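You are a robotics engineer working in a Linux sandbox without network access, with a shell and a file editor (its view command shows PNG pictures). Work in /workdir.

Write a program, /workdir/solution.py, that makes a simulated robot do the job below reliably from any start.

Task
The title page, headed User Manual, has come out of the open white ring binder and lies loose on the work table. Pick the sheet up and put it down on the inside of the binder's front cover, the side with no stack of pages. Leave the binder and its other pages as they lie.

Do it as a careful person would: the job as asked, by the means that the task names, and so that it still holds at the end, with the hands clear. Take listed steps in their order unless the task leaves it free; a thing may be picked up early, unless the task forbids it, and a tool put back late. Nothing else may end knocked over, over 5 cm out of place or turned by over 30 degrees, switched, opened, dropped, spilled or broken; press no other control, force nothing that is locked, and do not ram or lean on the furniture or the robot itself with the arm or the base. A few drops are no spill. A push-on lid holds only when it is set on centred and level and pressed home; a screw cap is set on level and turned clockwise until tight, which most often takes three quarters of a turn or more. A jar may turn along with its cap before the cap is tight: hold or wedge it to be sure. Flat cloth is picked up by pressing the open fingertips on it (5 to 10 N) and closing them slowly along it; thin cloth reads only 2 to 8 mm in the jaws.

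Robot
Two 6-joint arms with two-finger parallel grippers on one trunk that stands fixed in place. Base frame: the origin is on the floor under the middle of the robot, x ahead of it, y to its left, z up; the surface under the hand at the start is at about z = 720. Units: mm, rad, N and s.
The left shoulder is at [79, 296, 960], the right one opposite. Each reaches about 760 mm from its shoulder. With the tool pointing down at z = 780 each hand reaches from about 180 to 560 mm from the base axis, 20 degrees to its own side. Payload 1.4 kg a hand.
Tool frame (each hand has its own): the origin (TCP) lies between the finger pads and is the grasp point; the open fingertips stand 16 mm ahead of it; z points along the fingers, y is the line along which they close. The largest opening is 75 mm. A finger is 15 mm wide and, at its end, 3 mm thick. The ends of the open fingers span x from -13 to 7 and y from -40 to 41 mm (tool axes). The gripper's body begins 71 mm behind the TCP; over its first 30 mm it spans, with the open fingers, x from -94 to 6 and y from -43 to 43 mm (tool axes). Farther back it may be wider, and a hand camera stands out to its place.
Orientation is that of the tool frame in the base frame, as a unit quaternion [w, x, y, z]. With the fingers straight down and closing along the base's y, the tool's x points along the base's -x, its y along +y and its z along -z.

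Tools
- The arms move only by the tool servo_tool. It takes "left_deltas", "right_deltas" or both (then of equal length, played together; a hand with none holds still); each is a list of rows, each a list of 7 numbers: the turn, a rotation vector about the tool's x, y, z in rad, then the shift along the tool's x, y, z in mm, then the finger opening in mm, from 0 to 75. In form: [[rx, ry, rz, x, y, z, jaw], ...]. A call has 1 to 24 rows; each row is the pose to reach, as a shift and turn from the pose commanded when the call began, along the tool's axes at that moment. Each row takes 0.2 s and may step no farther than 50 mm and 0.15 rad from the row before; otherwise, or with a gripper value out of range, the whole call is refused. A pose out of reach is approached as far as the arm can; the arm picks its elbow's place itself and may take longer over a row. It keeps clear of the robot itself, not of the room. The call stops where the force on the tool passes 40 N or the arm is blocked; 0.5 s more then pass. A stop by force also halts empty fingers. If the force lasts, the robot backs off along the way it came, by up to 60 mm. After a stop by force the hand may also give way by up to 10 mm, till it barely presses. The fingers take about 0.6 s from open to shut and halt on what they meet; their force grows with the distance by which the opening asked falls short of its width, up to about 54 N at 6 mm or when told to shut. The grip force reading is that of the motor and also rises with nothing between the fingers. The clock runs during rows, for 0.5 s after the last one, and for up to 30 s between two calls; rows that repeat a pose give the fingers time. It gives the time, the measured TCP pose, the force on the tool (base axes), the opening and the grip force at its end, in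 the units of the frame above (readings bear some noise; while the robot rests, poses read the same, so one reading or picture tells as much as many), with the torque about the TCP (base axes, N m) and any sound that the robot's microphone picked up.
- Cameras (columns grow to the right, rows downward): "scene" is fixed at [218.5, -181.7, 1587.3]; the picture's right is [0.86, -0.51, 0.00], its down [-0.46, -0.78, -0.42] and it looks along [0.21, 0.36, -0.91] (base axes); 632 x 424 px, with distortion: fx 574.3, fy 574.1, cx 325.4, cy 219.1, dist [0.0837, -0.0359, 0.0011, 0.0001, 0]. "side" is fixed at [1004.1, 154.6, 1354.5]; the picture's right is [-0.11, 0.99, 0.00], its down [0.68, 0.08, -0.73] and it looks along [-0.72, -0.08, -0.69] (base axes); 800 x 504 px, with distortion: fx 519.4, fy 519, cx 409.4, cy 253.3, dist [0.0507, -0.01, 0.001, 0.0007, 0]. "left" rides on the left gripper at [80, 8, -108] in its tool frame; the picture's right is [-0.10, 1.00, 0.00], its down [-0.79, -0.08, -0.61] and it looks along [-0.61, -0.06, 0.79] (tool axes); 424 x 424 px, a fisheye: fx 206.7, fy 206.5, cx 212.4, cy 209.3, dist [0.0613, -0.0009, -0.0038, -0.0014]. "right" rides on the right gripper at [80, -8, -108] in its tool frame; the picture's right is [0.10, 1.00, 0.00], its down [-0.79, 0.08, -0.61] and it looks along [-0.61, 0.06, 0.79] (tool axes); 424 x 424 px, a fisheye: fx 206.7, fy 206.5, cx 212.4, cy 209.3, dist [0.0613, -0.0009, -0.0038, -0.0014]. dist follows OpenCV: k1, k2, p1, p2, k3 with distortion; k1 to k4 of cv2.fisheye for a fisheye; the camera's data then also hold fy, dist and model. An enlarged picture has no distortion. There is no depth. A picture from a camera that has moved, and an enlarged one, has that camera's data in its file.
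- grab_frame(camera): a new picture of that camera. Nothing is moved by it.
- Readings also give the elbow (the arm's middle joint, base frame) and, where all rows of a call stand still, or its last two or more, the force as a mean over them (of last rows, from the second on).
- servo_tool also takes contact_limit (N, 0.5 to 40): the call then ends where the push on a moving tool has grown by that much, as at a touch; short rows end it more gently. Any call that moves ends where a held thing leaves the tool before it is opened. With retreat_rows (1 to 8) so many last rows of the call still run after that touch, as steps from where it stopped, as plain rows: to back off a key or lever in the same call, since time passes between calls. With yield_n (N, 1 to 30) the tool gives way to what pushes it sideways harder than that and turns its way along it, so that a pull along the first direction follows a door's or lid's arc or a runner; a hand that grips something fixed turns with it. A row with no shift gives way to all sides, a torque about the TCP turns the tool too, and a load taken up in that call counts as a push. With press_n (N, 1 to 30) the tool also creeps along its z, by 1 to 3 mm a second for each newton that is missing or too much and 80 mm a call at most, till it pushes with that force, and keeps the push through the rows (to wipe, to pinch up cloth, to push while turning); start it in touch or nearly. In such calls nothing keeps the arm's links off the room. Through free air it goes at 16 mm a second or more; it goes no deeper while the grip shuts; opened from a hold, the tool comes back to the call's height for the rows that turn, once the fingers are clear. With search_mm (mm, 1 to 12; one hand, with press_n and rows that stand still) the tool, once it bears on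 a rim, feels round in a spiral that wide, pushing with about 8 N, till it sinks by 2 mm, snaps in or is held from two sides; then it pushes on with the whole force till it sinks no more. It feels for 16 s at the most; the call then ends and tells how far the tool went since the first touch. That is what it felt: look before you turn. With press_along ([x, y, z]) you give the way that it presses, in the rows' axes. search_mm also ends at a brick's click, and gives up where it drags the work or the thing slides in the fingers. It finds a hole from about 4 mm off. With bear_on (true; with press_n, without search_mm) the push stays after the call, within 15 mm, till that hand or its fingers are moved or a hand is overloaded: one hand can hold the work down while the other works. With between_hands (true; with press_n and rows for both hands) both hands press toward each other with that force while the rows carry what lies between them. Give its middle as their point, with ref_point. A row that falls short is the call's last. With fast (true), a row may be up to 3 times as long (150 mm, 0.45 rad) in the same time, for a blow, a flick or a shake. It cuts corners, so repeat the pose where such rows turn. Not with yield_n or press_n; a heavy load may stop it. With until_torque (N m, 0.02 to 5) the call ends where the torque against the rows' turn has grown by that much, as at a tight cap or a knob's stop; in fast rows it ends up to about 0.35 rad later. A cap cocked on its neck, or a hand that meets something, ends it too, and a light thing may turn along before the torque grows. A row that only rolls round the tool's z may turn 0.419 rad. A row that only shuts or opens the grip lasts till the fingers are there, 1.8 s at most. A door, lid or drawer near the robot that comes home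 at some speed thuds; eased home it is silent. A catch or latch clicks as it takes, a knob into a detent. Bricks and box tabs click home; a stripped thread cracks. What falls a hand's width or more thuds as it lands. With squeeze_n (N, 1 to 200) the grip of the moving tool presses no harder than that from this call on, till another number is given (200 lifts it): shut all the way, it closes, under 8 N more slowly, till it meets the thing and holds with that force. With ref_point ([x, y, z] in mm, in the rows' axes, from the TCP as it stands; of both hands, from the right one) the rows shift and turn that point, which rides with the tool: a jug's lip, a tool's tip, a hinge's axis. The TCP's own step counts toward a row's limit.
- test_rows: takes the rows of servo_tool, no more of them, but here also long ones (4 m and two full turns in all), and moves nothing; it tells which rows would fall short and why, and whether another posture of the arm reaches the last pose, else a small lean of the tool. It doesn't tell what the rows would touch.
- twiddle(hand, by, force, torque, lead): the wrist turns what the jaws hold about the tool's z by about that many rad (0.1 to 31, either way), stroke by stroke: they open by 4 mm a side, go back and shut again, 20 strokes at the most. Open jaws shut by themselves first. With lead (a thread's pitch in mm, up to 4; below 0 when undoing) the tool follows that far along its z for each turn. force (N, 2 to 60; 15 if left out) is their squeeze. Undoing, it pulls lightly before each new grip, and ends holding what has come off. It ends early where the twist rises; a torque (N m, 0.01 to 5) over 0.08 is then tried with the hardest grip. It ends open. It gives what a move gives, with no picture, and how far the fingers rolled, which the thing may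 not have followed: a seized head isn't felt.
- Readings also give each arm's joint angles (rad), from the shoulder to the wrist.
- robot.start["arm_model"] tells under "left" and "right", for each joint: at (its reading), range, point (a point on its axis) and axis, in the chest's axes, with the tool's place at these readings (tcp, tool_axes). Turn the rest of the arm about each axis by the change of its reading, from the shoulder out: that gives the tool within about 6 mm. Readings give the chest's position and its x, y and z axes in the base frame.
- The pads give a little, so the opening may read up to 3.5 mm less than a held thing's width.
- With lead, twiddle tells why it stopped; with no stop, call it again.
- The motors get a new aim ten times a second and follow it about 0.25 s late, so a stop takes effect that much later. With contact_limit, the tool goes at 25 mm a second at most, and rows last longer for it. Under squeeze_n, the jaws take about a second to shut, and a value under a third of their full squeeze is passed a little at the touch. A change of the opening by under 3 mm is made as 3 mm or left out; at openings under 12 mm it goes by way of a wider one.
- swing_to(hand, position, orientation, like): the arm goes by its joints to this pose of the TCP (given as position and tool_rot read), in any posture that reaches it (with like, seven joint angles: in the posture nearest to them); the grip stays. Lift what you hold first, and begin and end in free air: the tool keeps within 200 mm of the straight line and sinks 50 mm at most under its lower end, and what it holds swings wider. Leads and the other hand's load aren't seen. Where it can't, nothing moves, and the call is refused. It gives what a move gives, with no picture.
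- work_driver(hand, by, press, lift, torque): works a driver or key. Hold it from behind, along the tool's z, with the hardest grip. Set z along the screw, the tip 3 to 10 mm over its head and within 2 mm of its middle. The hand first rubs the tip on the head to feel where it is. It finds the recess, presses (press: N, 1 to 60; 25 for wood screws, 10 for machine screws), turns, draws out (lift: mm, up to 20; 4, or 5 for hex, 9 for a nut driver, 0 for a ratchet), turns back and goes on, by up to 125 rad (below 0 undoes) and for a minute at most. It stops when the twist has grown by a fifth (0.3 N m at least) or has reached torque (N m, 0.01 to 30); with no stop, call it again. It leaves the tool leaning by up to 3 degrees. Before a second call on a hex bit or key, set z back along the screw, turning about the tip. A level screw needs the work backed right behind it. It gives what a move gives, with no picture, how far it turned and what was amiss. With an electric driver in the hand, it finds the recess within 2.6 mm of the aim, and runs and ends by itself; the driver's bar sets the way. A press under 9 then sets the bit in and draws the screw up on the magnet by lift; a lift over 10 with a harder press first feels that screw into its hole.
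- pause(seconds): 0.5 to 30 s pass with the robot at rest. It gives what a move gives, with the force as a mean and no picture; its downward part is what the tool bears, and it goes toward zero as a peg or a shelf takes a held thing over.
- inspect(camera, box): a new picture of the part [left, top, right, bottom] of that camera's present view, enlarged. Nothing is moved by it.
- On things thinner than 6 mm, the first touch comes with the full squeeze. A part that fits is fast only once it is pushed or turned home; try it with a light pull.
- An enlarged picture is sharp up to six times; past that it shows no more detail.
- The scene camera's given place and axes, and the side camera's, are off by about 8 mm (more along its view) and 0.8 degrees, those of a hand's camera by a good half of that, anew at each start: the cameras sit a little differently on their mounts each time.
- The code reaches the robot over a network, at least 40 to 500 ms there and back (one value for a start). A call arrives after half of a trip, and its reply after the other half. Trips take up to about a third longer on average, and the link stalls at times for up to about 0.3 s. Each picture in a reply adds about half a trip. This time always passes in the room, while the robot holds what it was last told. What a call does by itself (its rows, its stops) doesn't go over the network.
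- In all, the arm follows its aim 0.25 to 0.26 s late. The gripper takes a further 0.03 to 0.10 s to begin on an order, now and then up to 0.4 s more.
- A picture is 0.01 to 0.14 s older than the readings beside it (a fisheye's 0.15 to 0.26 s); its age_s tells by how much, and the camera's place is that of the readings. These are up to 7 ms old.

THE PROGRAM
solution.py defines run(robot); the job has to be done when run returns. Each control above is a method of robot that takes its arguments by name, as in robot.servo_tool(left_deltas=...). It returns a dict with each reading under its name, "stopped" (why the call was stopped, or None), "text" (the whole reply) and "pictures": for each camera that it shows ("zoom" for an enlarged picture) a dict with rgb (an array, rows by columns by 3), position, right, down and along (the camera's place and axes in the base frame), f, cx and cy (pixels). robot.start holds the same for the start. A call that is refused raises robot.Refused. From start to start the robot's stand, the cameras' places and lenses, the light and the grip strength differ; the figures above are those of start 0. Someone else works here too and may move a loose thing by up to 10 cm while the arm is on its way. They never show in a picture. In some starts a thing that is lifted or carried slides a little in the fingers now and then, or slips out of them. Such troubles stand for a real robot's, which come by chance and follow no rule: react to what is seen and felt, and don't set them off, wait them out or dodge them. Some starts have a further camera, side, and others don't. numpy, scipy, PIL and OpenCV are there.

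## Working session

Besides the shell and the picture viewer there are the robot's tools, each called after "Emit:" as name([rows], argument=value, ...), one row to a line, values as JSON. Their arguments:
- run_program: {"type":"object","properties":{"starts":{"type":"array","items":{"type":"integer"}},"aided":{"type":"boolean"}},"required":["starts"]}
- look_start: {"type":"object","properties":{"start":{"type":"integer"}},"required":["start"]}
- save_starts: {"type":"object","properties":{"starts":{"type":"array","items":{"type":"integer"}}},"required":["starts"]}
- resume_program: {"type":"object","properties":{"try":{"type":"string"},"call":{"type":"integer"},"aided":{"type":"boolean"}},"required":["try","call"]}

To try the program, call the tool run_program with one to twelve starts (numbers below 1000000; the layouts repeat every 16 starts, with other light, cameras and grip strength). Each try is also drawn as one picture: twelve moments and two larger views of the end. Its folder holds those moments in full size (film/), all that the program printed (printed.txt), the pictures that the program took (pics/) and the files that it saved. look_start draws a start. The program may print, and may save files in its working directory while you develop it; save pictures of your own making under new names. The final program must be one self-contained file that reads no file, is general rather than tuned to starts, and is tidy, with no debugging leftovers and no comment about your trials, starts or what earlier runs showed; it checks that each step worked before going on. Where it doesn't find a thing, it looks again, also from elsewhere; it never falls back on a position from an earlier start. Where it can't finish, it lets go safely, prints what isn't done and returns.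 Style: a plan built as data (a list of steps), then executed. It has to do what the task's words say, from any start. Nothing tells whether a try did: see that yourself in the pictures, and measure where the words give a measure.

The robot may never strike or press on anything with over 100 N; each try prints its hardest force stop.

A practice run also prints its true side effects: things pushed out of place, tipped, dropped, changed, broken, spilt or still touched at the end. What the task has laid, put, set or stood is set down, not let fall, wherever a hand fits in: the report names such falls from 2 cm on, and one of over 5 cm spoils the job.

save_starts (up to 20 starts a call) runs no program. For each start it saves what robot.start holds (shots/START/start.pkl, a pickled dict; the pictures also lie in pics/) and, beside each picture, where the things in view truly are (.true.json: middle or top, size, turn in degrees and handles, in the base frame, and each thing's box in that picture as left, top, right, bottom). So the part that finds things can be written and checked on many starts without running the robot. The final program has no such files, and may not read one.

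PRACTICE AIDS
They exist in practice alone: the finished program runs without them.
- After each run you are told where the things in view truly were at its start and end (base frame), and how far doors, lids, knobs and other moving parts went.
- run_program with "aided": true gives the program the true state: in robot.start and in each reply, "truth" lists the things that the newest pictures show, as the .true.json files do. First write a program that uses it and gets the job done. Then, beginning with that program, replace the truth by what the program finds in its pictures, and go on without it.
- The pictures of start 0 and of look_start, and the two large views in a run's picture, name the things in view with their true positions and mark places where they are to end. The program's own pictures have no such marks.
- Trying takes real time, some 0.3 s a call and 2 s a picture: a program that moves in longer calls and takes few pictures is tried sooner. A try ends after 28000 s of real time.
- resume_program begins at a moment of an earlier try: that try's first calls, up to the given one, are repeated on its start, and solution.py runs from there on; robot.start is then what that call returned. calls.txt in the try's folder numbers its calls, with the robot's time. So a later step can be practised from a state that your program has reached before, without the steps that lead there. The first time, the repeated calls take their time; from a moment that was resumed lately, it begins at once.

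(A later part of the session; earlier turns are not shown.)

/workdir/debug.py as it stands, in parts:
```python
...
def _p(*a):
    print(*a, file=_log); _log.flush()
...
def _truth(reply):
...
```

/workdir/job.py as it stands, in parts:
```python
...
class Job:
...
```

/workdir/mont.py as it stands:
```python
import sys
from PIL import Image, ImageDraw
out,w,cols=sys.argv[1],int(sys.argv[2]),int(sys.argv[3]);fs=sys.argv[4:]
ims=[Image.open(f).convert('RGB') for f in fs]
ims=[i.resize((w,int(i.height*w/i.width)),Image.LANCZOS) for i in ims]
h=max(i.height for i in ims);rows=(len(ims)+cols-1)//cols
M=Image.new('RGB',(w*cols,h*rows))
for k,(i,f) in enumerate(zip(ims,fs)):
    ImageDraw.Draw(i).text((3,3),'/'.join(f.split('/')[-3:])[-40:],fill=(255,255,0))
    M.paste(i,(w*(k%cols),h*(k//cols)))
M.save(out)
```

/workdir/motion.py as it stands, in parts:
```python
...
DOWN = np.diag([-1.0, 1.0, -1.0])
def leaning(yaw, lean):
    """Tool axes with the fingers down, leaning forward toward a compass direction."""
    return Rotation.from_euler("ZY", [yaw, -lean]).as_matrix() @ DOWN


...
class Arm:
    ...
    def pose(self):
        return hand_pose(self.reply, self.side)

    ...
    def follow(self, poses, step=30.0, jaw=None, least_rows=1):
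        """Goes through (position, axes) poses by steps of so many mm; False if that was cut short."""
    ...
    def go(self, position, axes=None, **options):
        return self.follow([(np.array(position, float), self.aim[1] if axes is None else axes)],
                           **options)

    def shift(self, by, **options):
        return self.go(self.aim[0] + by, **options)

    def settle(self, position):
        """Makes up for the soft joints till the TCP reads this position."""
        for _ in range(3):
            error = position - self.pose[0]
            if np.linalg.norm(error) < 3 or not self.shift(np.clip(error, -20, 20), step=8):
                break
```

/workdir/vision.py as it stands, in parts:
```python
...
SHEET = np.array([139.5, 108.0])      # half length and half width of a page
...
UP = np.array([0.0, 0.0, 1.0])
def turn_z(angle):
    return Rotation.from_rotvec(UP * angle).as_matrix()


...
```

```bash
cd /workdir && cut -c1-230 runs/009_start0/log.txt | sed 's/\.0\b//g' | head -150
```

```text
  park_right t=2.3 aim=[250, -420, 980] off=[-3, -1, 1] F=[-4, 2, -4] gap=74.9 S=(702 110 6) z=[720, 720, 720, 720] top=721 open=1   
  view_from t=3.5 aim=[420, 235, 950] off=[-2, -1, 4] F=[-9, 1, -3] gap=0 S=(702 110 6) z=[720, 720, 720, 720] top=721 open=1   
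  view_from t=4.4 aim=[420, 235, 950] off=[-1, -1, 4] F=[-6, 1, -3] gap=0 S=(702 110 6) z=[720, 720, 720, 720] top=721 open=1   
LOOK 1 survey B=(355 -59 5.8) S=(703 112 6) rel=(364 134 0.2) E=(632 475 -1) {'binder': [0.8, 1], 'sheet': [0.35, 1]} err [-2, -0.1] 3.2 | dB (5 -3 0.2) dS (2 2 0) truerel (366 131 0.4)
  view_from t=10.1 aim=[445, 140, 953] off=[0, 0, 0] F=[-6, 3, -3] gap=0 S=(702 110 6) z=[720, 720, 720, 720] top=721 open=1 CUT q=[0.393, 0.808, 0, 0.798, 1.522, 1.569, 0.007]  ['left hand out of reach, 
  view_from t=11 aim=[445, 140, 953] off=[0, 0, 0] F=[-7, 2, -3] gap=0 S=(702 110 6) z=[720, 720, 720, 720] top=721 open=1   
LOOK 2 survey B=(355 -62 5.7) S=(703 106 5.9) rel=(363 132 0.2) E=(740 470 -1.2) {'binder': [0.87, 0.99], 'sheet': [0.59, 1]} err [-1.9, 0] 2 | dB (5 -6 0.1) dS (2 -4 -0.1) truerel (366 131 0.4)
  view_from t=14.6 aim=[558, 150, 950] off=[-1, -2, -1] F=[-7, 2, -2] gap=0 S=(702 110 6) z=[720, 720, 720, 720] top=721 open=1   
  view_from t=15.4 aim=[558, 150, 950] off=[-1, -1, -0] F=[-4, 0, -1] gap=0 S=(702 110 6) z=[720, 720, 720, 720] top=721 open=1   
LOOK 3 look_at_sheet B=(362 -68 6.6) S=(707 108 6.8) rel=(364 136 0.2) E=(820 473 0.6) {'binder': [0.38, 0.99], 'sheet': [0.89, 1]} err [-1.5, -0.1] 2.2 | dB (12 -12 1) dS (6 -2 0.9) truerel (366 131 0.4)
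  slide t=18.4 aim=[592, 150, 825] off=[-1, -2, 1] F=[-14, 4, -1] gap=0 S=(702 110 6) z=[720, 720, 720, 720] top=721 open=1   
  slide t=20.6 aim=[593, 152, 760] off=[2, -2, 4] F=[1, -0, 2] gap=0 S=(702 110 6) z=[720, 720, 720, 720] top=721 open=1   
  slide t=22.9 aim=[590, 151, 713] off=[15, -4, 24] F=[1, -1, 7] gap=0 S=(712 106 5.8) z=[720, 720, 720, 720] top=721 open=1   
  slide t=28.4 aim=[497, 323, 713] off=[38, -11, 22] F=[-2, -2, 7] gap=0 S=(651 325 35.1) z=[720, 720, 720, 720] top=721 open=1   
  slide t=30.4 aim=[497, 323, 756] off=[-0, -2, -9] F=[3, -1, -2] gap=0 S=(614 335 35.2) z=[720, 720, 720, 719] top=721 open=1   
  rise t=32.1 aim=[497, 323, 820] off=[-4, -2, -12] F=[-1, -1, -2] gap=0 S=(614 335 35.2) z=[720, 720, 720, 719] top=721 open=1   
  view_from t=33.7 aim=[560, 343, 919] off=[0, 0, 0] F=[3, -0, 0] gap=0 S=(614 335 35.2) z=[720, 720, 720, 719] top=721 open=1 CUT q=[-0.084, 1.115, 0, 0.34, 1.471, 1.592, 0.042]  ["left hand out of reach, 
  view_from t=34.6 aim=[560, 343, 919] off=[-0, 0, -0] F=[-0, -1, 1] gap=0 S=(614 335 35.2) z=[720, 720, 720, 719] top=721 open=1   
LOOK 6 look_at_sheet B=(360 -59 5.8) S=(618 335 35.9) rel=(297 366 30.1) E=(653 476 -0.7) {'binder': [0.18, 0.99], 'sheet': [0.88, 0.99]} err [-1.6, -0.5] 6 | dB  dS (4 -0 0.7) truerel 
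  slide t=37.4 aim=[604, 328, 825] off=[-2, 2, 4] F=[-8, 0, 1] gap=0 S=(614 335 35.2) z=[720, 720, 720, 719] top=721 open=1   
  slide t=39.7 aim=[606, 326, 760] off=[-1, 3, 3] F=[-3, -0, 2] gap=0 S=(614 335 35.2) z=[720, 720, 720, 719] top=721 open=1   
  slide t=42 aim=[605, 325, 714] off=[7, 2, 22] F=[-6, -0, 7] gap=0 S=(623 336 35) z=[720, 720, 720, 719] top=721 open=1   
  slide t=45.4 aim=[544, 421, 714] off=[30, -5, 21] F=[6, -1, 4] gap=0 S=(586 418 36.9) z=[720, 720, 720, 691] top=722 open=1   
  slide t=47.5 aim=[544, 421, 757] off=[-5, -4, -12] F=[7, 1, -3] gap=0 S=(553 420 38.8) z=[720, 720, 720, 688] top=722 open=1   
  rise t=49.2 aim=[544, 421, 820] off=[-5, -4, -14] F=[6, 1, -3] gap=0 S=(553 420 38.8) z=[720, 720, 720, 687] top=722 open=1   
  view_from t=50.6 aim=[527, 421, 913] off=[0, 0, 0] F=[5, 2, 0] gap=0 S=(553 420 38.8) z=[720, 720, 720, 687] top=722 open=1 CUT q=[-0.255, 1.107, 0, 0.389, 1.518, 1.559, -0.023]  ['left hand out of reach,
  view_from t=51.6 aim=[527, 421, 913] off=[0, 0, -0] F=[1, 1, -0] gap=0 S=(553 420 38.8) z=[720, 720, 720, 687] top=722 open=1   
LOOK 9 look_at_sheet B=(334 -20 6) S=(527 459 39.8) rel=(242 456 33.9) E=None {'binder': [0.15, 1], 'sheet': [0.86, 0.99]} err [7.6, 6.2] 13.1 | dB  dS (-26 38 1) truerel 
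  slide t=54.4 aim=[536, 427, 826] off=[-1, 0, -4] F=[4, 1, 1] gap=0 S=(553 420 38.8) z=[720, 720, 720, 687] top=722 open=1   
  slide t=56.6 aim=[536, 427, 761] off=[3, 2, 9] F=[0, 0, 2] gap=0 S=(553 420 38.8) z=[720, 720, 720, 687] top=722 open=1   
  slide t=59.1 aim=[533, 425, 709] off=[6, 3, 27] F=[6, 2, 8] gap=0 S=(554 421 39.2) z=[720, 720, 720, 687] top=722 open=1   
  slide t=61 aim=[562, 399, 709] off=[11, 13, 27] F=[-12, -1, 8] gap=0 S=(589 411 48.1) z=[720, 720, 720, 691] top=721 open=1   
  slide t=63.1 aim=[562, 399, 752] off=[-4, 5, -9] F=[6, 2, -3] gap=0 S=(576 404 50.6) z=[720, 720, 720, 695] top=721 open=1   
  rise t=64.7 aim=[562, 399, 820] off=[-4, 5, -9] F=[-6, -2, -3] gap=0 S=(576 404 50.6) z=[720, 720, 720, 695] top=721 open=1   
  view_from t=66 aim=[544, 415, 901] off=[0, 0, 0] F=[0, 0, 1] gap=0 S=(576 404 50.6) z=[720, 720, 720, 695] top=721 open=1 CUT q=[-0.23, 1.171, 0, 0.311, 1.499, 1.585, 0.03]  ['left hand out of reach, ap
  view_from t=66.9 aim=[544, 415, 901] off=[-0, 0, -0] F=[-1, -1, 0] gap=0 S=(576 404 50.6) z=[720, 720, 720, 695] top=721 open=1   
LOOK 12 look_at_sheet B=(348 -54 6.9) S=(561 415 51.5) rel=(268 440 44.6) E=None {'binder': [0.11, 1], 'sheet': [0.86, 0.99]} err [1.6, 3.9] 17.5 | dB  dS (-15 11 1) truerel 
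  slide t=70.3 aim=[566, 407, 826] off=[-6, 1, -10] F=[10, 2, 0] gap=0 S=(576 404 50.6) z=[720, 720, 720, 695] top=721 open=1   
  slide t=72.6 aim=[573, 407, 761] off=[-3, -0, 1] F=[-1, 0, 2] gap=0 S=(576 404 50.6) z=[720, 720, 720, 695] top=721 open=1   
  slide t=74.9 aim=[569, 408, 716] off=[1, 0, 19] F=[-2, -1, 9] gap=0 S=(580 405 50.6) z=[720, 720, 720, 694] top=721 open=1   
  slide t=76.9 aim=[562, 424, 716] off=[7, -12, 19] F=[8, -0, 8] gap=0 S=(580 406 50) z=[720, 720, 720, 694] top=721 open=1   
  slide t=79 aim=[562, 424, 759] off=[-7, -5, -16] F=[10, 2, -3] gap=0 S=(566 412 49.9) z=[720, 720, 720, 690] top=722 open=1   
  rise t=80.7 aim=[562, 424, 820] off=[-7, -4, -17] F=[-1, -1, -2] gap=0 S=(566 412 49.9) z=[720, 720, 720, 690] top=722 open=1   
  view_from t=82 aim=[541, 420, 888] off=[0, 0, 0] F=[-6, -2, 0] gap=0 S=(566 412 49.9) z=[720, 720, 720, 690] top=722 open=1 CUT q=[-0.248, 1.182, 0, 0.344, 1.478, 1.55, -0.052]  ['left hand out of reach
  view_from t=82.8 aim=[541, 420, 888] off=[-1, 1, 0] F=[-2, -1, 0] gap=0 S=(566 412 49.9) z=[720, 720, 720, 690] top=722 open=1   
LOOK 15 look_at_sheet B=(343 -51 6.1) S=(548 425 50.9) rel=(255 452 44.8) E=None {'binder': [0.13, 1], 'sheet': [0.85, 0.99]} err [2.6, 4.6] 18.1 | dB  dS (-17 13 1) truerel 
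  slide t=85.8 aim=[553, 418, 826] off=[-4, 3, -9] F=[-3, 0, -0] gap=0 S=(566 412 49.9) z=[720, 720, 720, 690] top=722 open=1   
  slide t=88.1 aim=[557, 415, 761] off=[-4, 4, 3] F=[-7, -1, 2] gap=0 S=(566 412 49.9) z=[720, 720, 720, 690] top=722 open=1   
  slide t=90.4 aim=[557, 414, 715] off=[1, 5, 21] F=[6, 2, 7] gap=0 S=(568 413 49.5) z=[720, 720, 720, 689] top=722 open=1   
  slide t=92.2 aim=[563, 420, 715] off=[2, 3, 21] F=[-11, -3, 8] gap=0 S=(575 415 45.1) z=[720, 720, 720, 689] top=722 open=1   
  slide t=94.3 aim=[563, 420, 758] off=[-9, 0, -15] F=[9, 2, -2] gap=0 S=(564 413 46.4) z=[720, 720, 720, 690] top=722 open=1   
  rise t=96 aim=[563, 420, 820] off=[-8, 1, -18] F=[-0, -1, -2] gap=0 S=(564 413 46.4) z=[720, 720, 720, 690] top=722 open=1   
  view_from t=97.4 aim=[542, 421, 887] off=[0, 0, 0] F=[-5, -2, 1] gap=0 S=(564 413 46.4) z=[720, 720, 720, 690] top=722 open=1 CUT q=[-0.246, 1.204, 0, 0.3, 1.497, 1.562, -0.04]  ['left hand out of reach, 
  view_from t=98.3 aim=[542, 421, 887] off=[-0, 0, -0] F=[-2, -1, 0] gap=0 S=(564 413 46.4) z=[720, 720, 720, 690] top=722 open=1   
LOOK 18 look_at_sheet B=(344 -46 6.4) S=(546 430 47.4) rel=(254 450 41) E=None {'binder': [0.12, 1], 'sheet': [0.84, 0.99]} err [3.4, 4.7] 17.8 | dB  dS (-18 16 1) truerel 
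  slide t=100.8 aim=[551, 422, 826] off=[-3, 1, -11] F=[11, 3, -0] gap=0 S=(564 413 46.4) z=[720, 720, 720, 690] top=722 open=1   
  slide t=103.1 aim=[554, 421, 761] off=[0, 3, 2] F=[-1, -0, 2] gap=0 S=(564 413 46.4) z=[720, 720, 720, 690] top=722 open=1   
  slide t=105.3 aim=[551, 419, 716] off=[4, 4, 20] F=[-0, 0, 7] gap=0 S=(568 414 46) z=[720, 720, 720, 690] top=722 open=1   
  slide t=106.9 aim=[559, 421, 716] off=[4, 4, 20] F=[-11, -2, 8] gap=0 S=(576 416 43.8) z=[720, 720, 720, 689] top=722 open=1   
  slide t=109 aim=[559, 421, 759] off=[-9, 2, -17] F=[-0, 0, -2] gap=0 S=(566 414 45.3) z=[720, 720, 720, 690] top=722 open=1   
  rise t=110.7 aim=[559, 421, 820] off=[-7, 1, -17] F=[-6, -1, -2] gap=0 S=(566 414 45.3) z=[720, 720, 720, 690] top=722 open=1   
  view_from t=112 aim=[540, 423, 881] off=[0, 0, 0] F=[-3, -2, 1] gap=0 S=(566 414 45.3) z=[720, 720, 720, 690] top=722 open=1 CUT q=[-0.25, 1.227, 0, 0.276, 1.511, 1.571, -0.016]  ['left hand out of reac
  view_from t=112.9 aim=[540, 423, 881] off=[1, -0, 2] F=[-2, -1, 0] gap=0 S=(566 414 45.3) z=[720, 720, 720, 690] top=722 open=1   
LOOK 21 look_at_sheet B=(345 -44 6.5) S=(549 432 46.2) rel=(256 450 39.7) E=None {'binder': [0.11, 1], 'sheet': [0.84, 0.99]} err [3.8, 4.3] 17.2 | dB  dS (-17 18 0.9) truerel 
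  view_from t=117 aim=[364, 72, 950] off=[2, -1, 3] F=[-8, 7, -3] gap=0 S=(566 414 45.3) z=[720, 720, 720, 690] top=722 open=1   
  view_from t=117.9 aim=[364, 72, 950] off=[2, -1, 3] F=[-4, 4, -1] gap=0 S=(566 414 45.3) z=[720, 720, 720, 690] top=722 open=1   
LOOK 22 look_at_cover B=(351 -68 5.8) S=(559 406 45.9) rel=(255 451 40.1) E=None {'binder': [0.78, 0.99], 'sheet': [0.45, 1]} err [-2.1, 1] -1.9 | dB (1 -12 0.2) dS (-6 -8 0.6) truerel (260 447 39.7)
  view_from t=123.4 aim=[493, 371, 952] off=[0, 0, 0] F=[-8, -2, -3] gap=0 S=(566 414 45.3) z=[720, 720, 720, 690] top=722 open=1 CUT q=[-0.157, 0.878, 0, 0.668, 1.527, 1.58, -0.023]  ['left hand out of rea
  view_from t=124.3 aim=[493, 371, 952] off=[0, 0, 0] F=[-7, -1, -2] gap=0 S=(566 414 45.3) z=[720, 720, 720, 690] top=722 open=1   
LOOK 23 look_at_sheet B=(358 -57 5.7) S=(570 415 45.9) rel=(257 448 40.2) E=(416 481 -1.1) {'binder': [0.31, 1], 'sheet': [0.85, 0.96]} err [-1.5, -1.1] 5.8 | dB  dS (4 1 0.6) truerel 
  take t=128.9 aim=[462, 512, 830] off=[1, 1, 0] F=[-2, -2, 2] gap=74.9 S=(566 414 45.3) z=[720, 720, 720, 690] top=722 open=1   
  take t=130.8 aim=[462, 512, 725] off=[-2, -1, -1] F=[-3, -3, 3] gap=74.9 S=(566 414 45.3) z=[720, 720, 720, 690] top=722 open=1   
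  settle t=131.7 aim=[464, 513, 721] off=[-2, -1, -1] F=[-2, -3, 3] gap=74.9 S=(566 414 45.3) z=[720, 720, 720, 690] top=722 open=1   
  take t=133.6 aim=[518, 489, 721] off=[-1, -1, 1] F=[-4, -2, 4] gap=74.9 S=(566 414 45.3) z=[720, 720, 720, 690] top=722 open=1   
  take t=136.3 aim=[518, 489, 736] off=[-0, 2, -7] F=[2, 2, -3] gap=1.7 S=(566 409 41.9) z=[728, 720, 720, 738] top=738 open=1   
  take t=137.4 aim=[518, 489, 736] off=[-0, 2, -7] F=[2, 1, -2] gap=1.7 S=(566 409 41.9) z=[728, 720, 720, 738] top=738 open=1   
  lift t=141.6 aim=[615, 392, 977] off=[1, 2, -0] F=[-11, -5, -3] gap=1.7 S=(618 386 25.2) z=[955, 757, 811, 975] top=988 open=0.47   
  lay t=145.8 aim=[356, 30, 980] off=[2, 2, -2] F=[4, -1, 1] gap=1.7 S=(355 30 -17.9) z=[947, 751, 804, 967] top=986 open=0.47   
  lay t=146.9 aim=[356, 30, 965] off=[3, 1, 5] F=[3, 0, 3] gap=1.7 S=(363 33 -21.3) z=[937, 737, 800, 963] top=978 open=0.43   
  lay t=152.2 aim=[340, 165, 740] off=[2, -1, 0] F=[1, -0, 4] gap=1.7 S=(326 70 2.5) z=[735, 723, 744, 754] top=754 open=1   
  settle t=153.1 aim=[341, 167, 735] off=[1, -1, -0] F=[0, -0, 4] gap=1.7 S=(326 70 2.6) z=[731, 723, 744, 747] top=747 open=1   
  let_go t=154.6 aim=[341, 167, 741] off=[1, -0, -3] F=[0, -2, -2] gap=16.5 S=(327 71 3.1) z=[731, 723, 723, 739] top=741 open=1   
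  let_go t=156.7 aim=[325, 225, 753] off=[-1, -2, -4] F=[-0, -1, -4] gap=16.5 S=(327 71 3.3) z=[723, 723, 723, 723] top=729 open=1   
  let_go t=158.3 aim=[323, 245, 833] off=[-2, -2, -6] F=[0, -1, -3] gap=16.5 S=(327 71 3.3) z=[723, 723, 723, 723] top=729 open=1   
  view_from t=161.2 aim=[363, 74, 950] off=[2, 1, 4] F=[-1, 1, -0] gap=0 S=(327 71 3.3) z=[723, 723, 723, 723] top=729 open=1   
  view_from t=162.1 aim=[363, 74, 950] off=[2, 1, 4] F=[-5, 3, -2] gap=0 S=(327 71 3.3) z=[723, 723, 723, 723] top=729 open=1   
LOOK 25 look_at_cover B=(351 -68 5.7) S=(327 63 3.4) rel=(-11 133 -2.3) E=None {'binder': [0.76, 0.99], 'sheet': [0.83, 1]} err [-2.1, 1] -2.8 | dB (1 -12 0.1) dS (-1 -8 0.1) truerel (-10 129 -2.3)
  slide t=166.1 aim=[324, 65, 829] off=[3, 0, 0] F=[5, -4, -1] gap=0 S=(327 71 3.3) z=[723, 723, 723, 723] top=729 open=1   
  slide t=168.3 aim=[321, 65, 764] off=[4, -2, 6] F=[-1, 1, 2] gap=0 S=(327 71 3.3) z=[723, 723, 723, 723] top=729 open=1   
  slide t=170.8 aim=[321, 67, 715] off=[4, -3, 26] F=[-6, 5, 17] gap=0 S=(327 71 3.3) z=[723, 723, 723, 723] top=728 open=1   
  slide t=172.4 aim=[331, 70, 715] off=[-4, -5, 25] F=[-6, 2, 18] gap=0 S=(327 71 3.3) z=[723, 723, 723, 723] top=729 open=1   
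  slide t=174.6 aim=[331, 70, 758] off=[-2, -2, -4] F=[3, -3, -5] gap=0 S=(328 72 3.3) z=[723, 723, 723, 723] top=729 open=1   
  rise t=176.2 aim=[331, 70, 820] off=[-1, 1, -5] F=[0, -1, -3] gap=0 S=(328 72 3.3) z=[723, 723, 723, 723] top=729 open=1   
  view_from t=177.7 aim=[356, 64, 950] off=[1, -0, 1] F=[-9, 6, -3] gap=0 S=(328 72 3.3) z=[723, 723, 723, 723] top=729 open=1   
  view_from t=178.6 aim=[356, 64, 950] off=[1, -1, 2] F=[-5, 3, -1] gap=0 S=(328 72 3.3) z=[723, 723, 723, 723] top=729 open=1   
LOOK 28 look_at_cover B=(351 -68 6) S=(328 65 3.8) rel=(-10 134 -2.2) E=None {'binder': [0.7, 0.99], 'sheet': [0.83, 1]} err [-2, 1.2] -2.8 | dB (1 -12 0.4) dS (-1 -7 0.5) truerel (-9 130 -2.3)
  slide t=182.3 aim=[326, 66, 829] off=[3, 1, -1] F=[3, -2, 0] gap=0 S=(328 72 3.3) z=[723, 723, 723, 723] top=729 open=1   
  slide t=184.6 aim=[323, 66, 764] off=[5, 0, 5] F=[-1, 0, 2] gap=0 S=(328 72 3.3) z=[723, 723, 723, 723] top=729 open=1   
  slide t=186.8 aim=[321, 66, 716] off=[6, -2, 25] F=[-4, 4, 17] gap=0 S=(328 72 3.4) z=[723, 723, 723, 723] top=728 open=1   
  slide t=188.5 aim=[330, 68, 716] off=[-1, -3, 25] F=[-4, 0, 16] gap=0 S=(328 72 3.5) z=[723, 723, 723, 723] top=728 open=1   
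  slide t=190.6 aim=[330, 68, 759] off=[-1, -2, -4] F=[1, -2, -4] gap=0 S=(328 72 3.4) z=[723, 723, 723, 723] top=729 open=1   
  rise t=192.2 aim=[330, 68, 820] off=[-1, -0, -6] F=[2, -2, -2] gap=0 S=(328 72 3.4) z=[723, 723, 723, 723] top=729 open=1   
  view_from t=193.7 aim=[356, 65, 950] off=[1, -1, 2] F=[-9, 6, -4] gap=0 S=(328 72 3.4) z=[723, 723, 723, 723] top=729 open=1   
  view_from t=194.6 aim=[356, 65, 950] off=[1, -1, 2] F=[-4, 2, -1] gap=0 S=(328 72 3.4) z=[723, 723, 723, 723] top=729 open=1   
LOOK 31 look_at_cover B=(352 -67 6) S=(329 65 3.7) rel=(-9 134 -2.3) E=None {'binder': [0.7, 0.98], 'sheet': [0.83, 1]} err [-1.9, 1.1] -2.6 | dB (2 -11 0.4) dS (0 -7 0.3) truerel (-9 129 -2.2)
  slide t=199 aim=[327, 67, 829] off=[4, 1, -3] F=[5, -4, -1] gap=0 S=(328 72 3.4) z=[723, 723, 723, 723] top=729 open=1   
  slide t=201.2 aim=[322, 66, 764] off=[5, -1, 5] F=[1, 0, 2] gap=0 S=(328 72 3.4) z=[723, 723, 723, 723] top=729 open=1   
  slide t=203.7 aim=[322, 68, 715] off=[4, -3, 25] F=[-4, 4, 18] gap=0 S=(328 72 3.4) z=[723, 723, 723, 723] top=729 open=1   
  slide t=205.3 aim=[331, 70, 715] off=[-3, -4, 25] F=[-5, 2, 18] gap=0 S=(328 72 3.4) z=[723, 723, 723, 723] top=728 open=1   
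  slide t=207.4 aim=[331, 70, 758] off=[-2, -1, -5] F=[-0, -1, -2] gap=0 S=(328 72 3.5) z=[723, 723, 723, 723] top=729 open=1   
  rise t=209.1 aim=[331, 70, 820] off=[-2, 1, -5] F=[-0, -1, -2] gap=0 S=(328 72 3.5) z=[723, 723, 723, 723] top=729 open=1   
  view_from t=210.5 aim=[357, 65, 950] off=[0, 1, 2] F=[-6, 4, -4] gap=0 S=(328 72 3.5) z=[723, 723, 723, 723] top=729 open=1   
  view_from t=211.4 aim=[357, 65, 950] off=[1, 0, 2] F=[-4, 2, -2] gap=0 S=(328 72 3.5) z=[723, 723, 723, 723] top=729 open=1   
LOOK 34 look_at_cover B=(352 -67 6) S=(328 65 3.7) rel=(-9 134 -2.2) E=None {'binder': [0.7, 0.99], 'sheet': [0.83, 1]} err [-2, 1.1] -2.7 | dB (2 -11 0.4) dS (-0 -7 0.2) truerel (-9 129 -2.1)
  slide t=215.1 aim=[326, 67, 829] off=[2, -1, -3] F=[2, -1, 0] gap=0 S=(328 72 3.5) z=[723, 723, 723, 723] top=729 open=1   
  slide t=217.4 aim=[325, 68, 764] off=[4, -2, 6] F=[-1, 1, 1] gap=0 S=(328 72 3.5) z=[723, 723, 723, 723] top=729 open=1   
  slide t=219.8 aim=[323, 69, 715] off=[5, -4, 26] F=[-5, 4, 18] gap=0 S=(328 72 3.4) z=[723, 723, 723, 723] top=729 open=1   
  slide t=221.4 aim=[332, 71, 715] off=[-2, -4, 26] F=[-4, 2, 19] gap=0 S=(328 72 3.4) z=[723, 723, 723, 723] top=728 open=1   
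  slide t=223.5 aim=[332, 71, 758] off=[-1, -2, -5] F=[1, -2, -2] gap=0 S=(328 72 3.4) z=[723, 723, 723, 723] top=729 open=1   
  rise t=225.2 aim=[332, 71, 820] off=[-2, -0, -5] F=[0, -0, -2] gap=0 S=(328 72 3.4) z=[723, 723, 723, 723] top=729 open=1   
  view_from t=226.7 aim=[356, 65, 950] off=[1, -0, 1] F=[-7, 5, -3] gap=0 S=(328 72 3.4) z=[723, 723, 723, 723] top=729 open=1   
  view_from t=227.6 aim=[356, 65, 950] off=[1, -1, 1] F=[-5, 4, -2] gap=0 S=(328 72 3.4) z=[723, 723, 723, 723] top=729 open=1   
LOOK 37 look_at_cover B=(352 -66 6) S=(330 65 3.7) rel=(-9 133 -2.3) E=None {'binder': [0.7, 0.99], 'sheet': [0.84, 1]} err [-1.9, 1] -2.4 | dB (2 -10 0.4) dS (1 -6 0.3) truerel (-9 129 -2.2)
  slide t=232.2 aim=[327, 67, 829] off=[4, 0, -2] F=[6, -5, -2] gap=0 S=(328 72 3.4) z=[723, 723, 723, 723] top=729 open=1   
  slide t=234.5 aim=[324, 67, 764] off=[5, -2, 5] F=[0, 1, 2] gap=0 S=(328 72 3.4) z=[723, 723, 723, 723] top=729 open=1   
  slide t=236.9 aim=[322, 69, 715] off=[5, -4, 25] F=[-4, 3, 17] gap=0 S=(329 72 3.4) z=[723, 723, 723, 723] top=728 open=1   
  slide t=238.6 aim=[331, 72, 715] off=[-2, -5, 25] F=[-5, 4, 17] gap=0 S=(329 72 3.6) z=[723, 723, 723, 723] top=728 open=1   
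  slide t=240.7 aim=[331, 72, 758] off=[-3, -1, -6] F=[-1, -0, -2] gap=0 S=(329 72 3.5) z=[723, 723, 723, 723] top=729 open=1   
```

View /workdir/runs/009_start0/film.png

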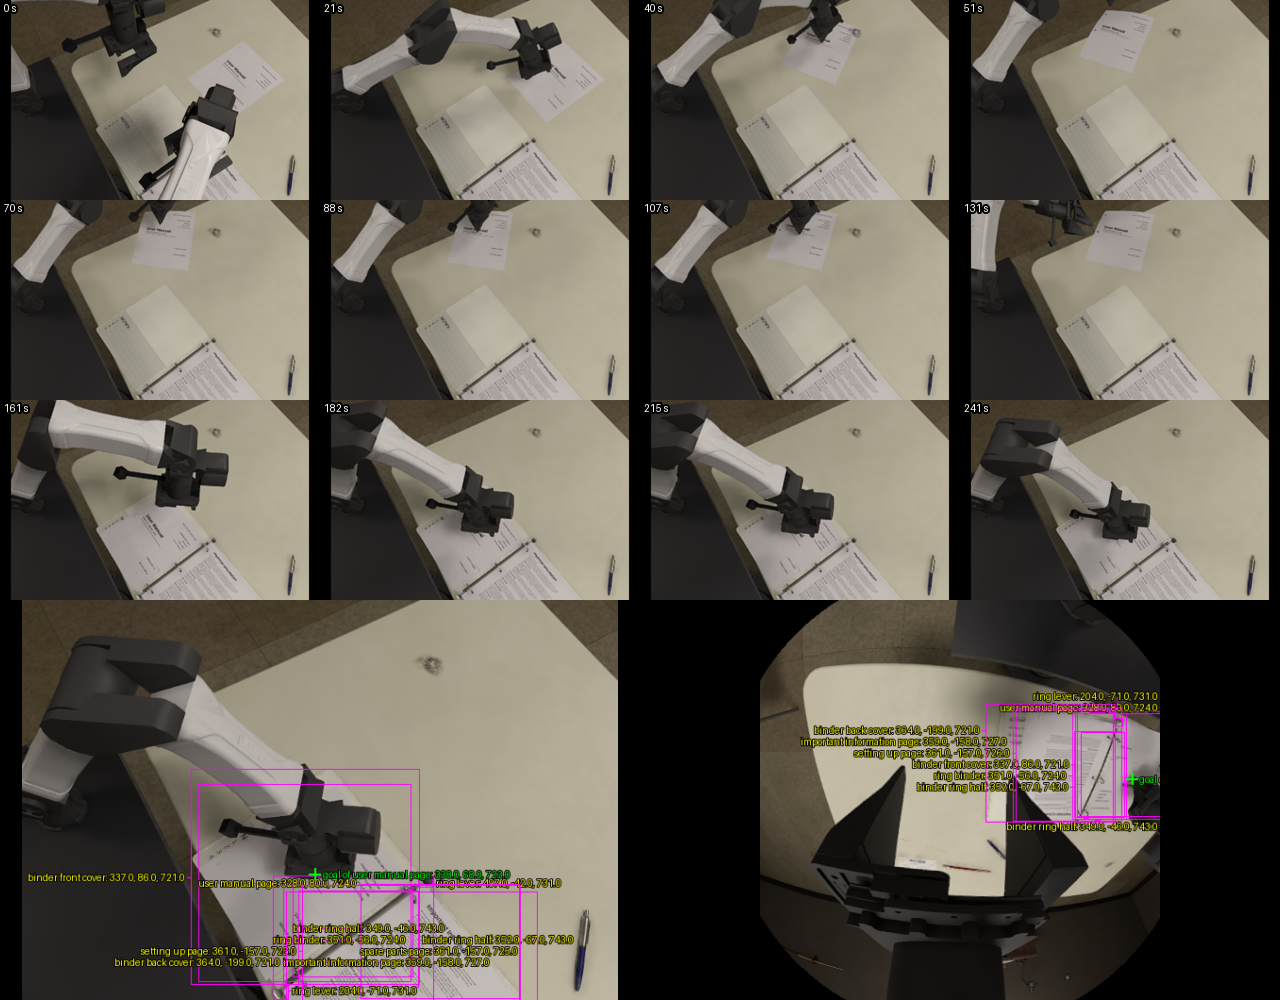

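```bash
cd /workdir && ls runs/009_start0/film runs/009_start0/pics | tr '\n' ' '; grep -n "" runs/009_start0/calls.txt | cut -c1-90 | sed -n '68,100p'; python - <<'EOF'
import pickle
from PIL import Image
ims=[pickle.load(open(f'runs/009_start0/v{n:02d}.pkl','rb'))['pictures']['left']['rgb'] for n in (1,4,5,9,23,24,25,26)]
import numpy as np
Image.fromarray(np.vstack([np.hstack(ims[:4]),np.hstack(ims[4:])])).save('m.png')
EOF
```

```text
runs/009_start0/film: 00_0s.png 01_21s.png 02_40s.png 03_51s.png 04_70s.png 05_88s.png 06_107s.png 07_131s.png 08_161s.png 09_182s.png 10_215s.png 11_241s.png  runs/009_start0/pics: 000_left.json 000_left.png 000_right.json 000_right.png 000_scene.json 000_scene.png 000_side.json 000_side.png 004_left.json 004_left.png 008_left.json 008_left.png 012_left.json 012_left.png 014_left.json 014_left.png 018_left.json 018_left.png 026_left.json 026_left.png 028_left.json 028_left.png 032_left.json 032_left.png 040_left.json 040_left.png 042_left.json 042_left.png 046_left.json 046_left.png 053_left.json 053_left.png 056_left.json 056_left.png 059_left.json 059_left.png 067_left.json 067_left.png 069_left.json 069_left.png 073_left.json 073_left.png 080_left.json 080_left.png 083_left.json 083_left.png 086_left.json 086_left.png 094_left.json 094_left.png 097_left.json 097_left.png 101_left.json 101_left.png 107_left.json 107_left.png 123_left.json 123_left.png 125_left.json 125_left.png 129_left.json 129_left.png 135_left.json 135_left.png 138_left.json 138_left.png 141_left.json 141_left.png 148_left.json 148_left.png 150_left.json 150_left.png 154_left.json 154_left.png 160_left.json 160_left.png 163_left.json 163_left.png 166_left.json 166_left.png 173_left.json 173_left.png 175_left.json 175_left.png 178_left.json 178_left.png 68:68 103.1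 s servo_tool
69:69 105.3 s servo_tool
70:70 105.5 s grab_frame
71:71 106.9 s servo_tool
72:72 109.0 s servo_tool
73:73 110.7 s servo_tool
74:74 112.0 s servo_tool
75:75 112.9 s servo_tool
76:76 113.0 s grab_frame
77:77 117.0 s servo_tool
78:78 117.9 s servo_tool
79:79 118.1 s grab_frame
80:80 123.4 s servo_tool
81:81 124.3 s servo_tool
82:82 124.5 s grab_frame
83:83 128.9 s servo_tool
84:84 130.8 s servo_tool
85:85 131.7 s servo_tool
86:86 133.6 s servo_tool
87:87 133.7 s grab_frame
88:88 136.3 s servo_tool
89:89 137.4 s servo_tool
90:90 141.6 s servo_tool
91:91 145.8 s servo_tool
92:92 146.9 s servo_tool
93:93 152.2 s servo_tool
94:94 153.1 s servo_tool
95:95 154.6 s servo_tool
96:96 156.7 s servo_tool
97:97 158.3 s servo_tool
98:98 161.2 s servo_tool
99:99 162.1 s servo_tool
100:100 162.3 s grab_frame
```

View /workdir/m.png

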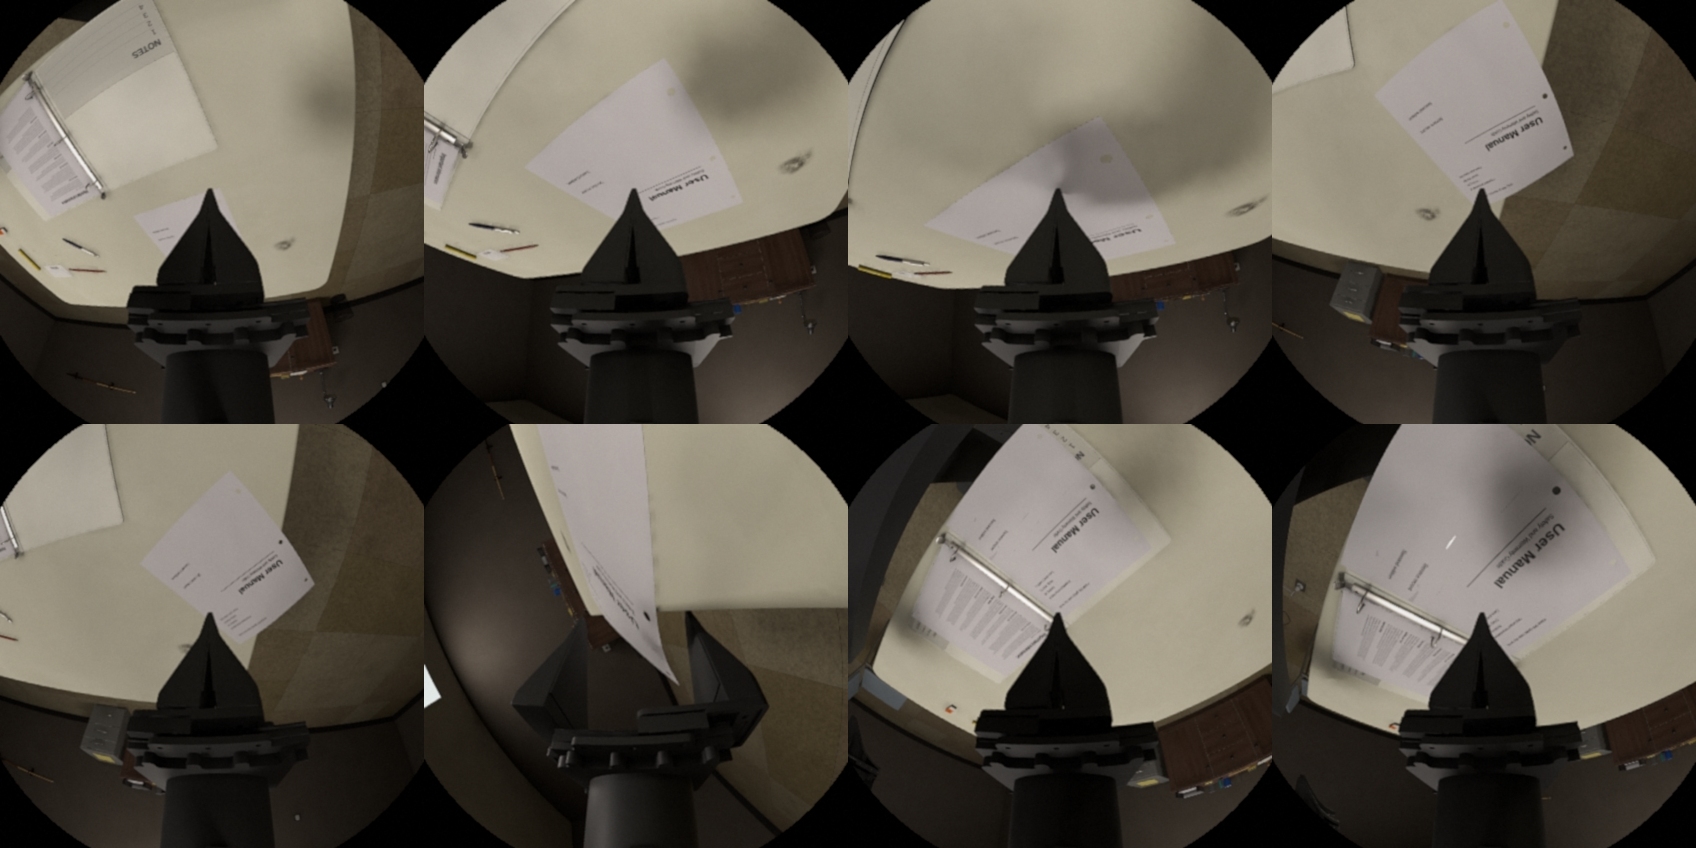

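```bash
cd /workdir && cat > e1.py <<'EOF'

def run(robot):
    job = Job(robot)
    L = job.left
    L.go([330, 480, 950], DOWN, jaw=0)
    robot.inspect(camera="side", box=[320, 180, 520, 330])
    robot.inspect(camera="side", box=[400, 220, 520, 300])
    robot.inspect(camera="scene", box=[120, 150, 380, 380])
    L.go([330, 160, 800], leaning(-1.2, 0.45))
    robot.grab_frame(camera="left")
    L.go([420, 190, 780], leaning(0, 0.0))
    robot.grab_frame(camera="left")
EOF
cat vision.py motion.py job.py debug.py e1.py > solution.py
```

```text
(no output)
```

Emit:
resume_program(try="009_start0", call=97, aided=true)

```text
start 0: the program ran to its end; ended at 168 s after 8 calls; force stops 0; side effects: none; picture: runs/010_start0/film.png
truly, at the start (base frame, mm): user manual page middle [701.0, 118.0, 720.0], its own corners [[552.0, 203.0, 720.0], [574.0, -12.0, 720.0], [851.0, 17.0, 720.0], [829.0, 232.0, 720.0]], 100% lying open; open front cover of the binder top [338.0, 68.0, 723.0], turned 96.0 degrees; binder ring half middle [352.0, -67.0, 743.0], turned to -0.0 degrees (shut 0.0, open 20.0); binder ring half middle [349.0, -46.0, 743.0], turned to -0.0 degrees (shut 0.0, open 20.0); ring binder middle [350.0, -56.0, 724.0], turned 96.0 degrees; important information page middle [359.0, -158.0, 727.0], its own corners [[211.0, -71.0, 732.0], [231.0, -286.0, 725.0], [509.0, -261.0, 725.0], [489.0, -46.0, 732.0]], 100% lying open; setting up page middle [361.0, -157.0, 726.0], its own corners [[212.0, -72.0, 731.0], [233.0, -287.0, 725.0], [511.0, -259.0, 725.0], [490.0, -44.0, 731.0]], 100% lying open; service record page middle [359.0, -157.0, 725.0], its own corners [[212.0, -70.0, 731.0], [231.0, -285.0, 724.0], [509.0, -260.0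, 724.0], [489.0, -45.0, 730.0]], 100% lying open; spare parts page middle [361.0, -157.0, 725.0], its own corners [[212.0, -72.0, 730.0], [234.0, -287.0, 724.0], [512.0, -258.0, 724.0], [490.0, -43.0, 730.0]], 100% lying open; fault log page middle [360.0, -157.0, 725.0], its own corners [[211.0, -70.0, 729.0], [231.0, -285.0, 724.0], [509.0, -260.0, 724.0], [489.0, -45.0, 729.0]], 100% lying open; ring lever middle [204.0, -71.0, 731.0], turned to -0.0 degrees (shut 0.0, open 40.0); binder back cover middle [364.0, -199.0, 721.0], turned to 0.0 degrees (shut 97.0, open 0.0); ring lever middle [497.0, -42.0, 731.0], turned to -0.0 degrees (shut 0.0, open 40.0); binder front cover middle [337.0, 86.0, 721.0], turned to 0.0 degrees (shut 97.0, open 0.0); ballpoint pen middle [638.0, -255.0, 725.0], turned 41.0 degrees; pen button middle [684.0, -212.0, 725.0], slid to -0.0 (shut 0.0, open 6.0)
truly, at the end (base frame, mm): user manual page middle [327.0, 79.0, 724.0], its own corners [[182.0, 171.0, 723.0], [194.0, -45.0, 723.0], [473.0, -29.0, 723.0], [460.0, 187.0, 723.0]], 100% lying open; open front cover of the binder top [338.0, 68.0, 723.0], turned 96.0 degrees; binder front cover middle [337.0, 86.0, 721.0], turned to 0.0 degrees (shut 97.0, open 0.0); ring lever middle [497.0, -42.0, 731.0], turned to -0.0 degrees (shut 0.0, open 40.0); binder ring half middle [349.0, -46.0, 743.0], turned to -0.0 degrees (shut 0.0, open 20.0); ring binder middle [350.0, -56.0, 724.0], turned 96.0 degrees; binder ring half middle [352.0, -67.0, 743.0], turned to -0.0 degrees (shut 0.0, open 20.0); ring lever middle [204.0, -71.0, 731.0], turned to -0.0 degrees (shut 0.0, open 40.0); binder back cover middle [364.0, -199.0, 721.0], turned to 0.0 degrees (shut 97.0, open 0.0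); spare parts page middle [361.0, -157.0, 725.0], its own corners [[212.0, -72.0, 730.0], [234.0, -287.0, 724.0], [512.0, -258.0, 724.0], [490.0, -43.0, 730.0]], 100% lying open; setting up page middle [361.0, -157.0, 726.0], its own corners [[212.0, -72.0, 731.0], [233.0, -287.0, 725.0], [511.0, -259.0, 725.0], [490.0, -44.0, 732.0]], 100% lying open; daily checks page middle [360.0, -157.0, 726.0], its own corners [[212.0, -71.0, 731.0], [233.0, -286.0, 724.0], [510.0, -259.0, 724.0], [490.0, -45.0, 731.0]], 100% lying open; warranty page middle [360.0, -157.0, 724.0], its own corners [[212.0, -71.0, 729.0], [232.0, -286.0, 723.0], [510.0, -259.0, 723.0], [489.0, -44.0, 729.0]], 100% lying open; fault log page middle [360.0, -157.0, 725.0], its own corners [[211.0, -70.0, 729.0], [231.0, -285.0, 724.0], [509.0, -260.0, 724.0], [489.0, -45.0, 729.0]], 100% lying open; service record page middle [359.0, -157.0, 725.0], its own corners [[212.0, -70.0, 731.0], [231.0, -285.0, 724.0], [509.0, -260.0, 724.0], [489.0, -45.0, 730.0]], 100% lying open; important information page middle [359.0, -158.0, 727.0], its own corners [[211.0, -71.0, 732.0], [231.0, -286.0, 726.0], [509.0, -261.0, 725.0], [489.0, -46.0, 732.0]], 100% lying open
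truly, parts that move: binder ring half turns from 0 (shut) to 20 (open) degrees: -0 at the start, -0 to -0 on the way, -0 at the end; binder ring half turns from 0 (shut) to 20 (open) degrees: -0 at the start, -0 to -0 on the way, -0 at the end; ring lever turns from 0 (shut) to 40 (open) degrees: -0 at the start, -0 to -0 on the way, -0 at the end; binder back cover turns from 97 (shut) to 0 (open) degrees: 0 at the start, 0 to 0 on the way, 0 at the end; ring lever turns from 0 (shut) to 40 (open) degrees: -0 at the start, -0 to -0 on the way, -0 at the end; binder front cover turns from 97 (shut) to 0 (open) degrees: 0 at the start, 0 to 0 on the way, 0 at the end; pen button slides from 0 (shut) to 6 (open) mm: -0 at the start, -0 to -0 on the way, -0 at the end; ring lever turns from 0 (shut) to 40 (open) degrees: -0 at the start, -0 to -0 on the way, -0 at the end
```

```bash
cd /workdir && ls runs/010_start0/pics/*.png | tail -6; python mont.py m.png 640 2 $(ls runs/010_start0/pics/*zoom*.png | tail -3) $(ls runs/010_start0/pics/*left*.png | tail -1)
```

```text
runs/010_start0/pics/123_zoom.png
runs/010_start0/pics/124_zoom.png
runs/010_start0/pics/125_zoom.png
runs/010_start0/pics/127_left.png
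runs/010_start0/pics/129_left.png
```

View /workdir/m.png

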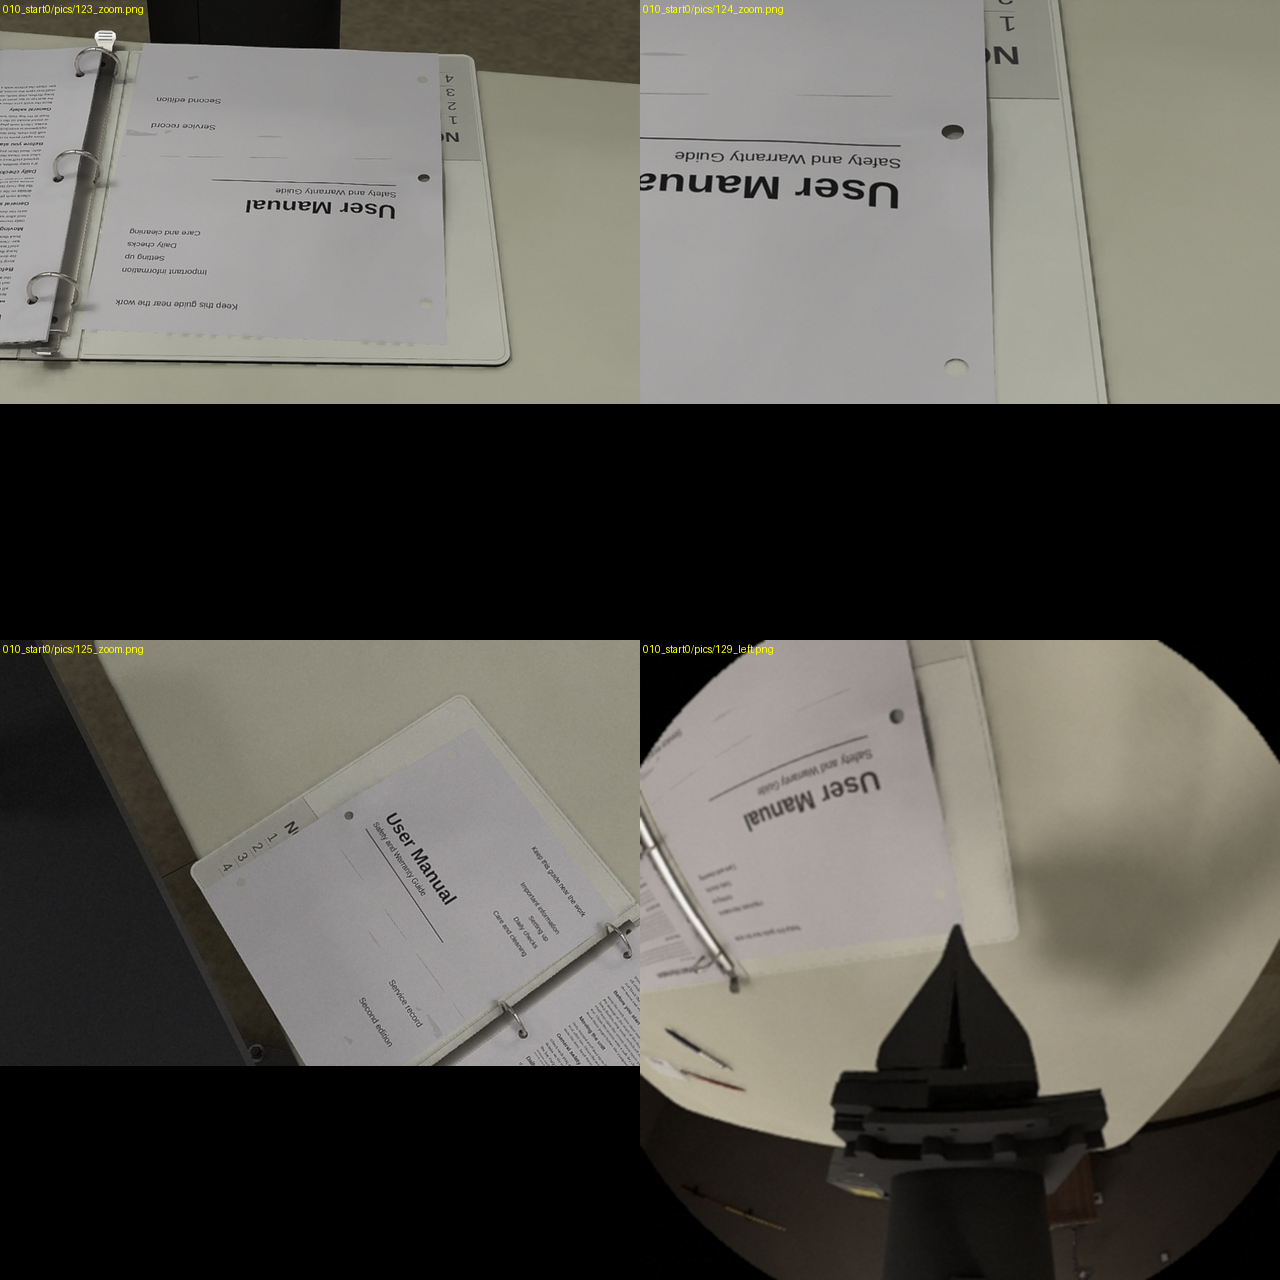

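```bash
cd /workdir && cat > e1.py <<'EOF'

def run(robot):
    job = Job(robot)
    hand = L = job.left
    job.grip = np.radians(-16)
    def grasp(depth, tilt, rise, z0):
        sheet = job.sheet = _truth(L.reply)["sheet"] + [4, 1, 0.01]
        (position, axes), = job.arc(sheet, [[2 * SHEET[1] - depth, z0, tilt]])
        back = turn_z(sheet[2]) @ [-20, 55, 0]
        if L.pose[0][2] > 800: hand.go(position + back + 110 * UP, axes, jaw=75)
        hand.go(position + back + 5 * UP, axes, step=20)
        hand.settle(position + back)
        hand.shift(-back, step=10)
        hand.settle(position)
        hand.shift(rise * UP, jaw=0, least_rows=8)
        hand.shift(np.zeros(3), least_rows=2)
        robot.inspect(camera="left", box=[130, 110, 300, 280])
        robot.inspect(camera="side", box=[560, 280, 800, 480])
        return back
    def release(back):
        hand.shift(-8 * UP, jaw=75, least_rows=8)
        hand.shift(back, step=10)
        _p("RELEASED")
    release(grasp(10, 20, 12, 0))
    release(grasp(18, 30, 15, 0))
    grasp(10, 20, 12, 0)
    arc = np.array([[40, 250, 70], [65, 205, 62], [97, 175, 54], [135, 140, 44], [172, 98, 35], [196, 55, 27], [205, 20, 20]], float)
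    hand.follow(job.arc(job.sheet, arc[-2::-1] + [0, 12, 0]), step=20)
    robot.inspect(camera="side", box=[500, 130, 800, 480])
    robot.grab_frame(camera="left")
    hand.follow(job.arc(job.sheet, arc[1:]), step=20)
    release(turn_z(job.sheet[2]) @ [-20, 55, 0])
EOF
cat vision.py motion.py job.py debug.py e1.py > solution.py
```

```text
(no output)
```

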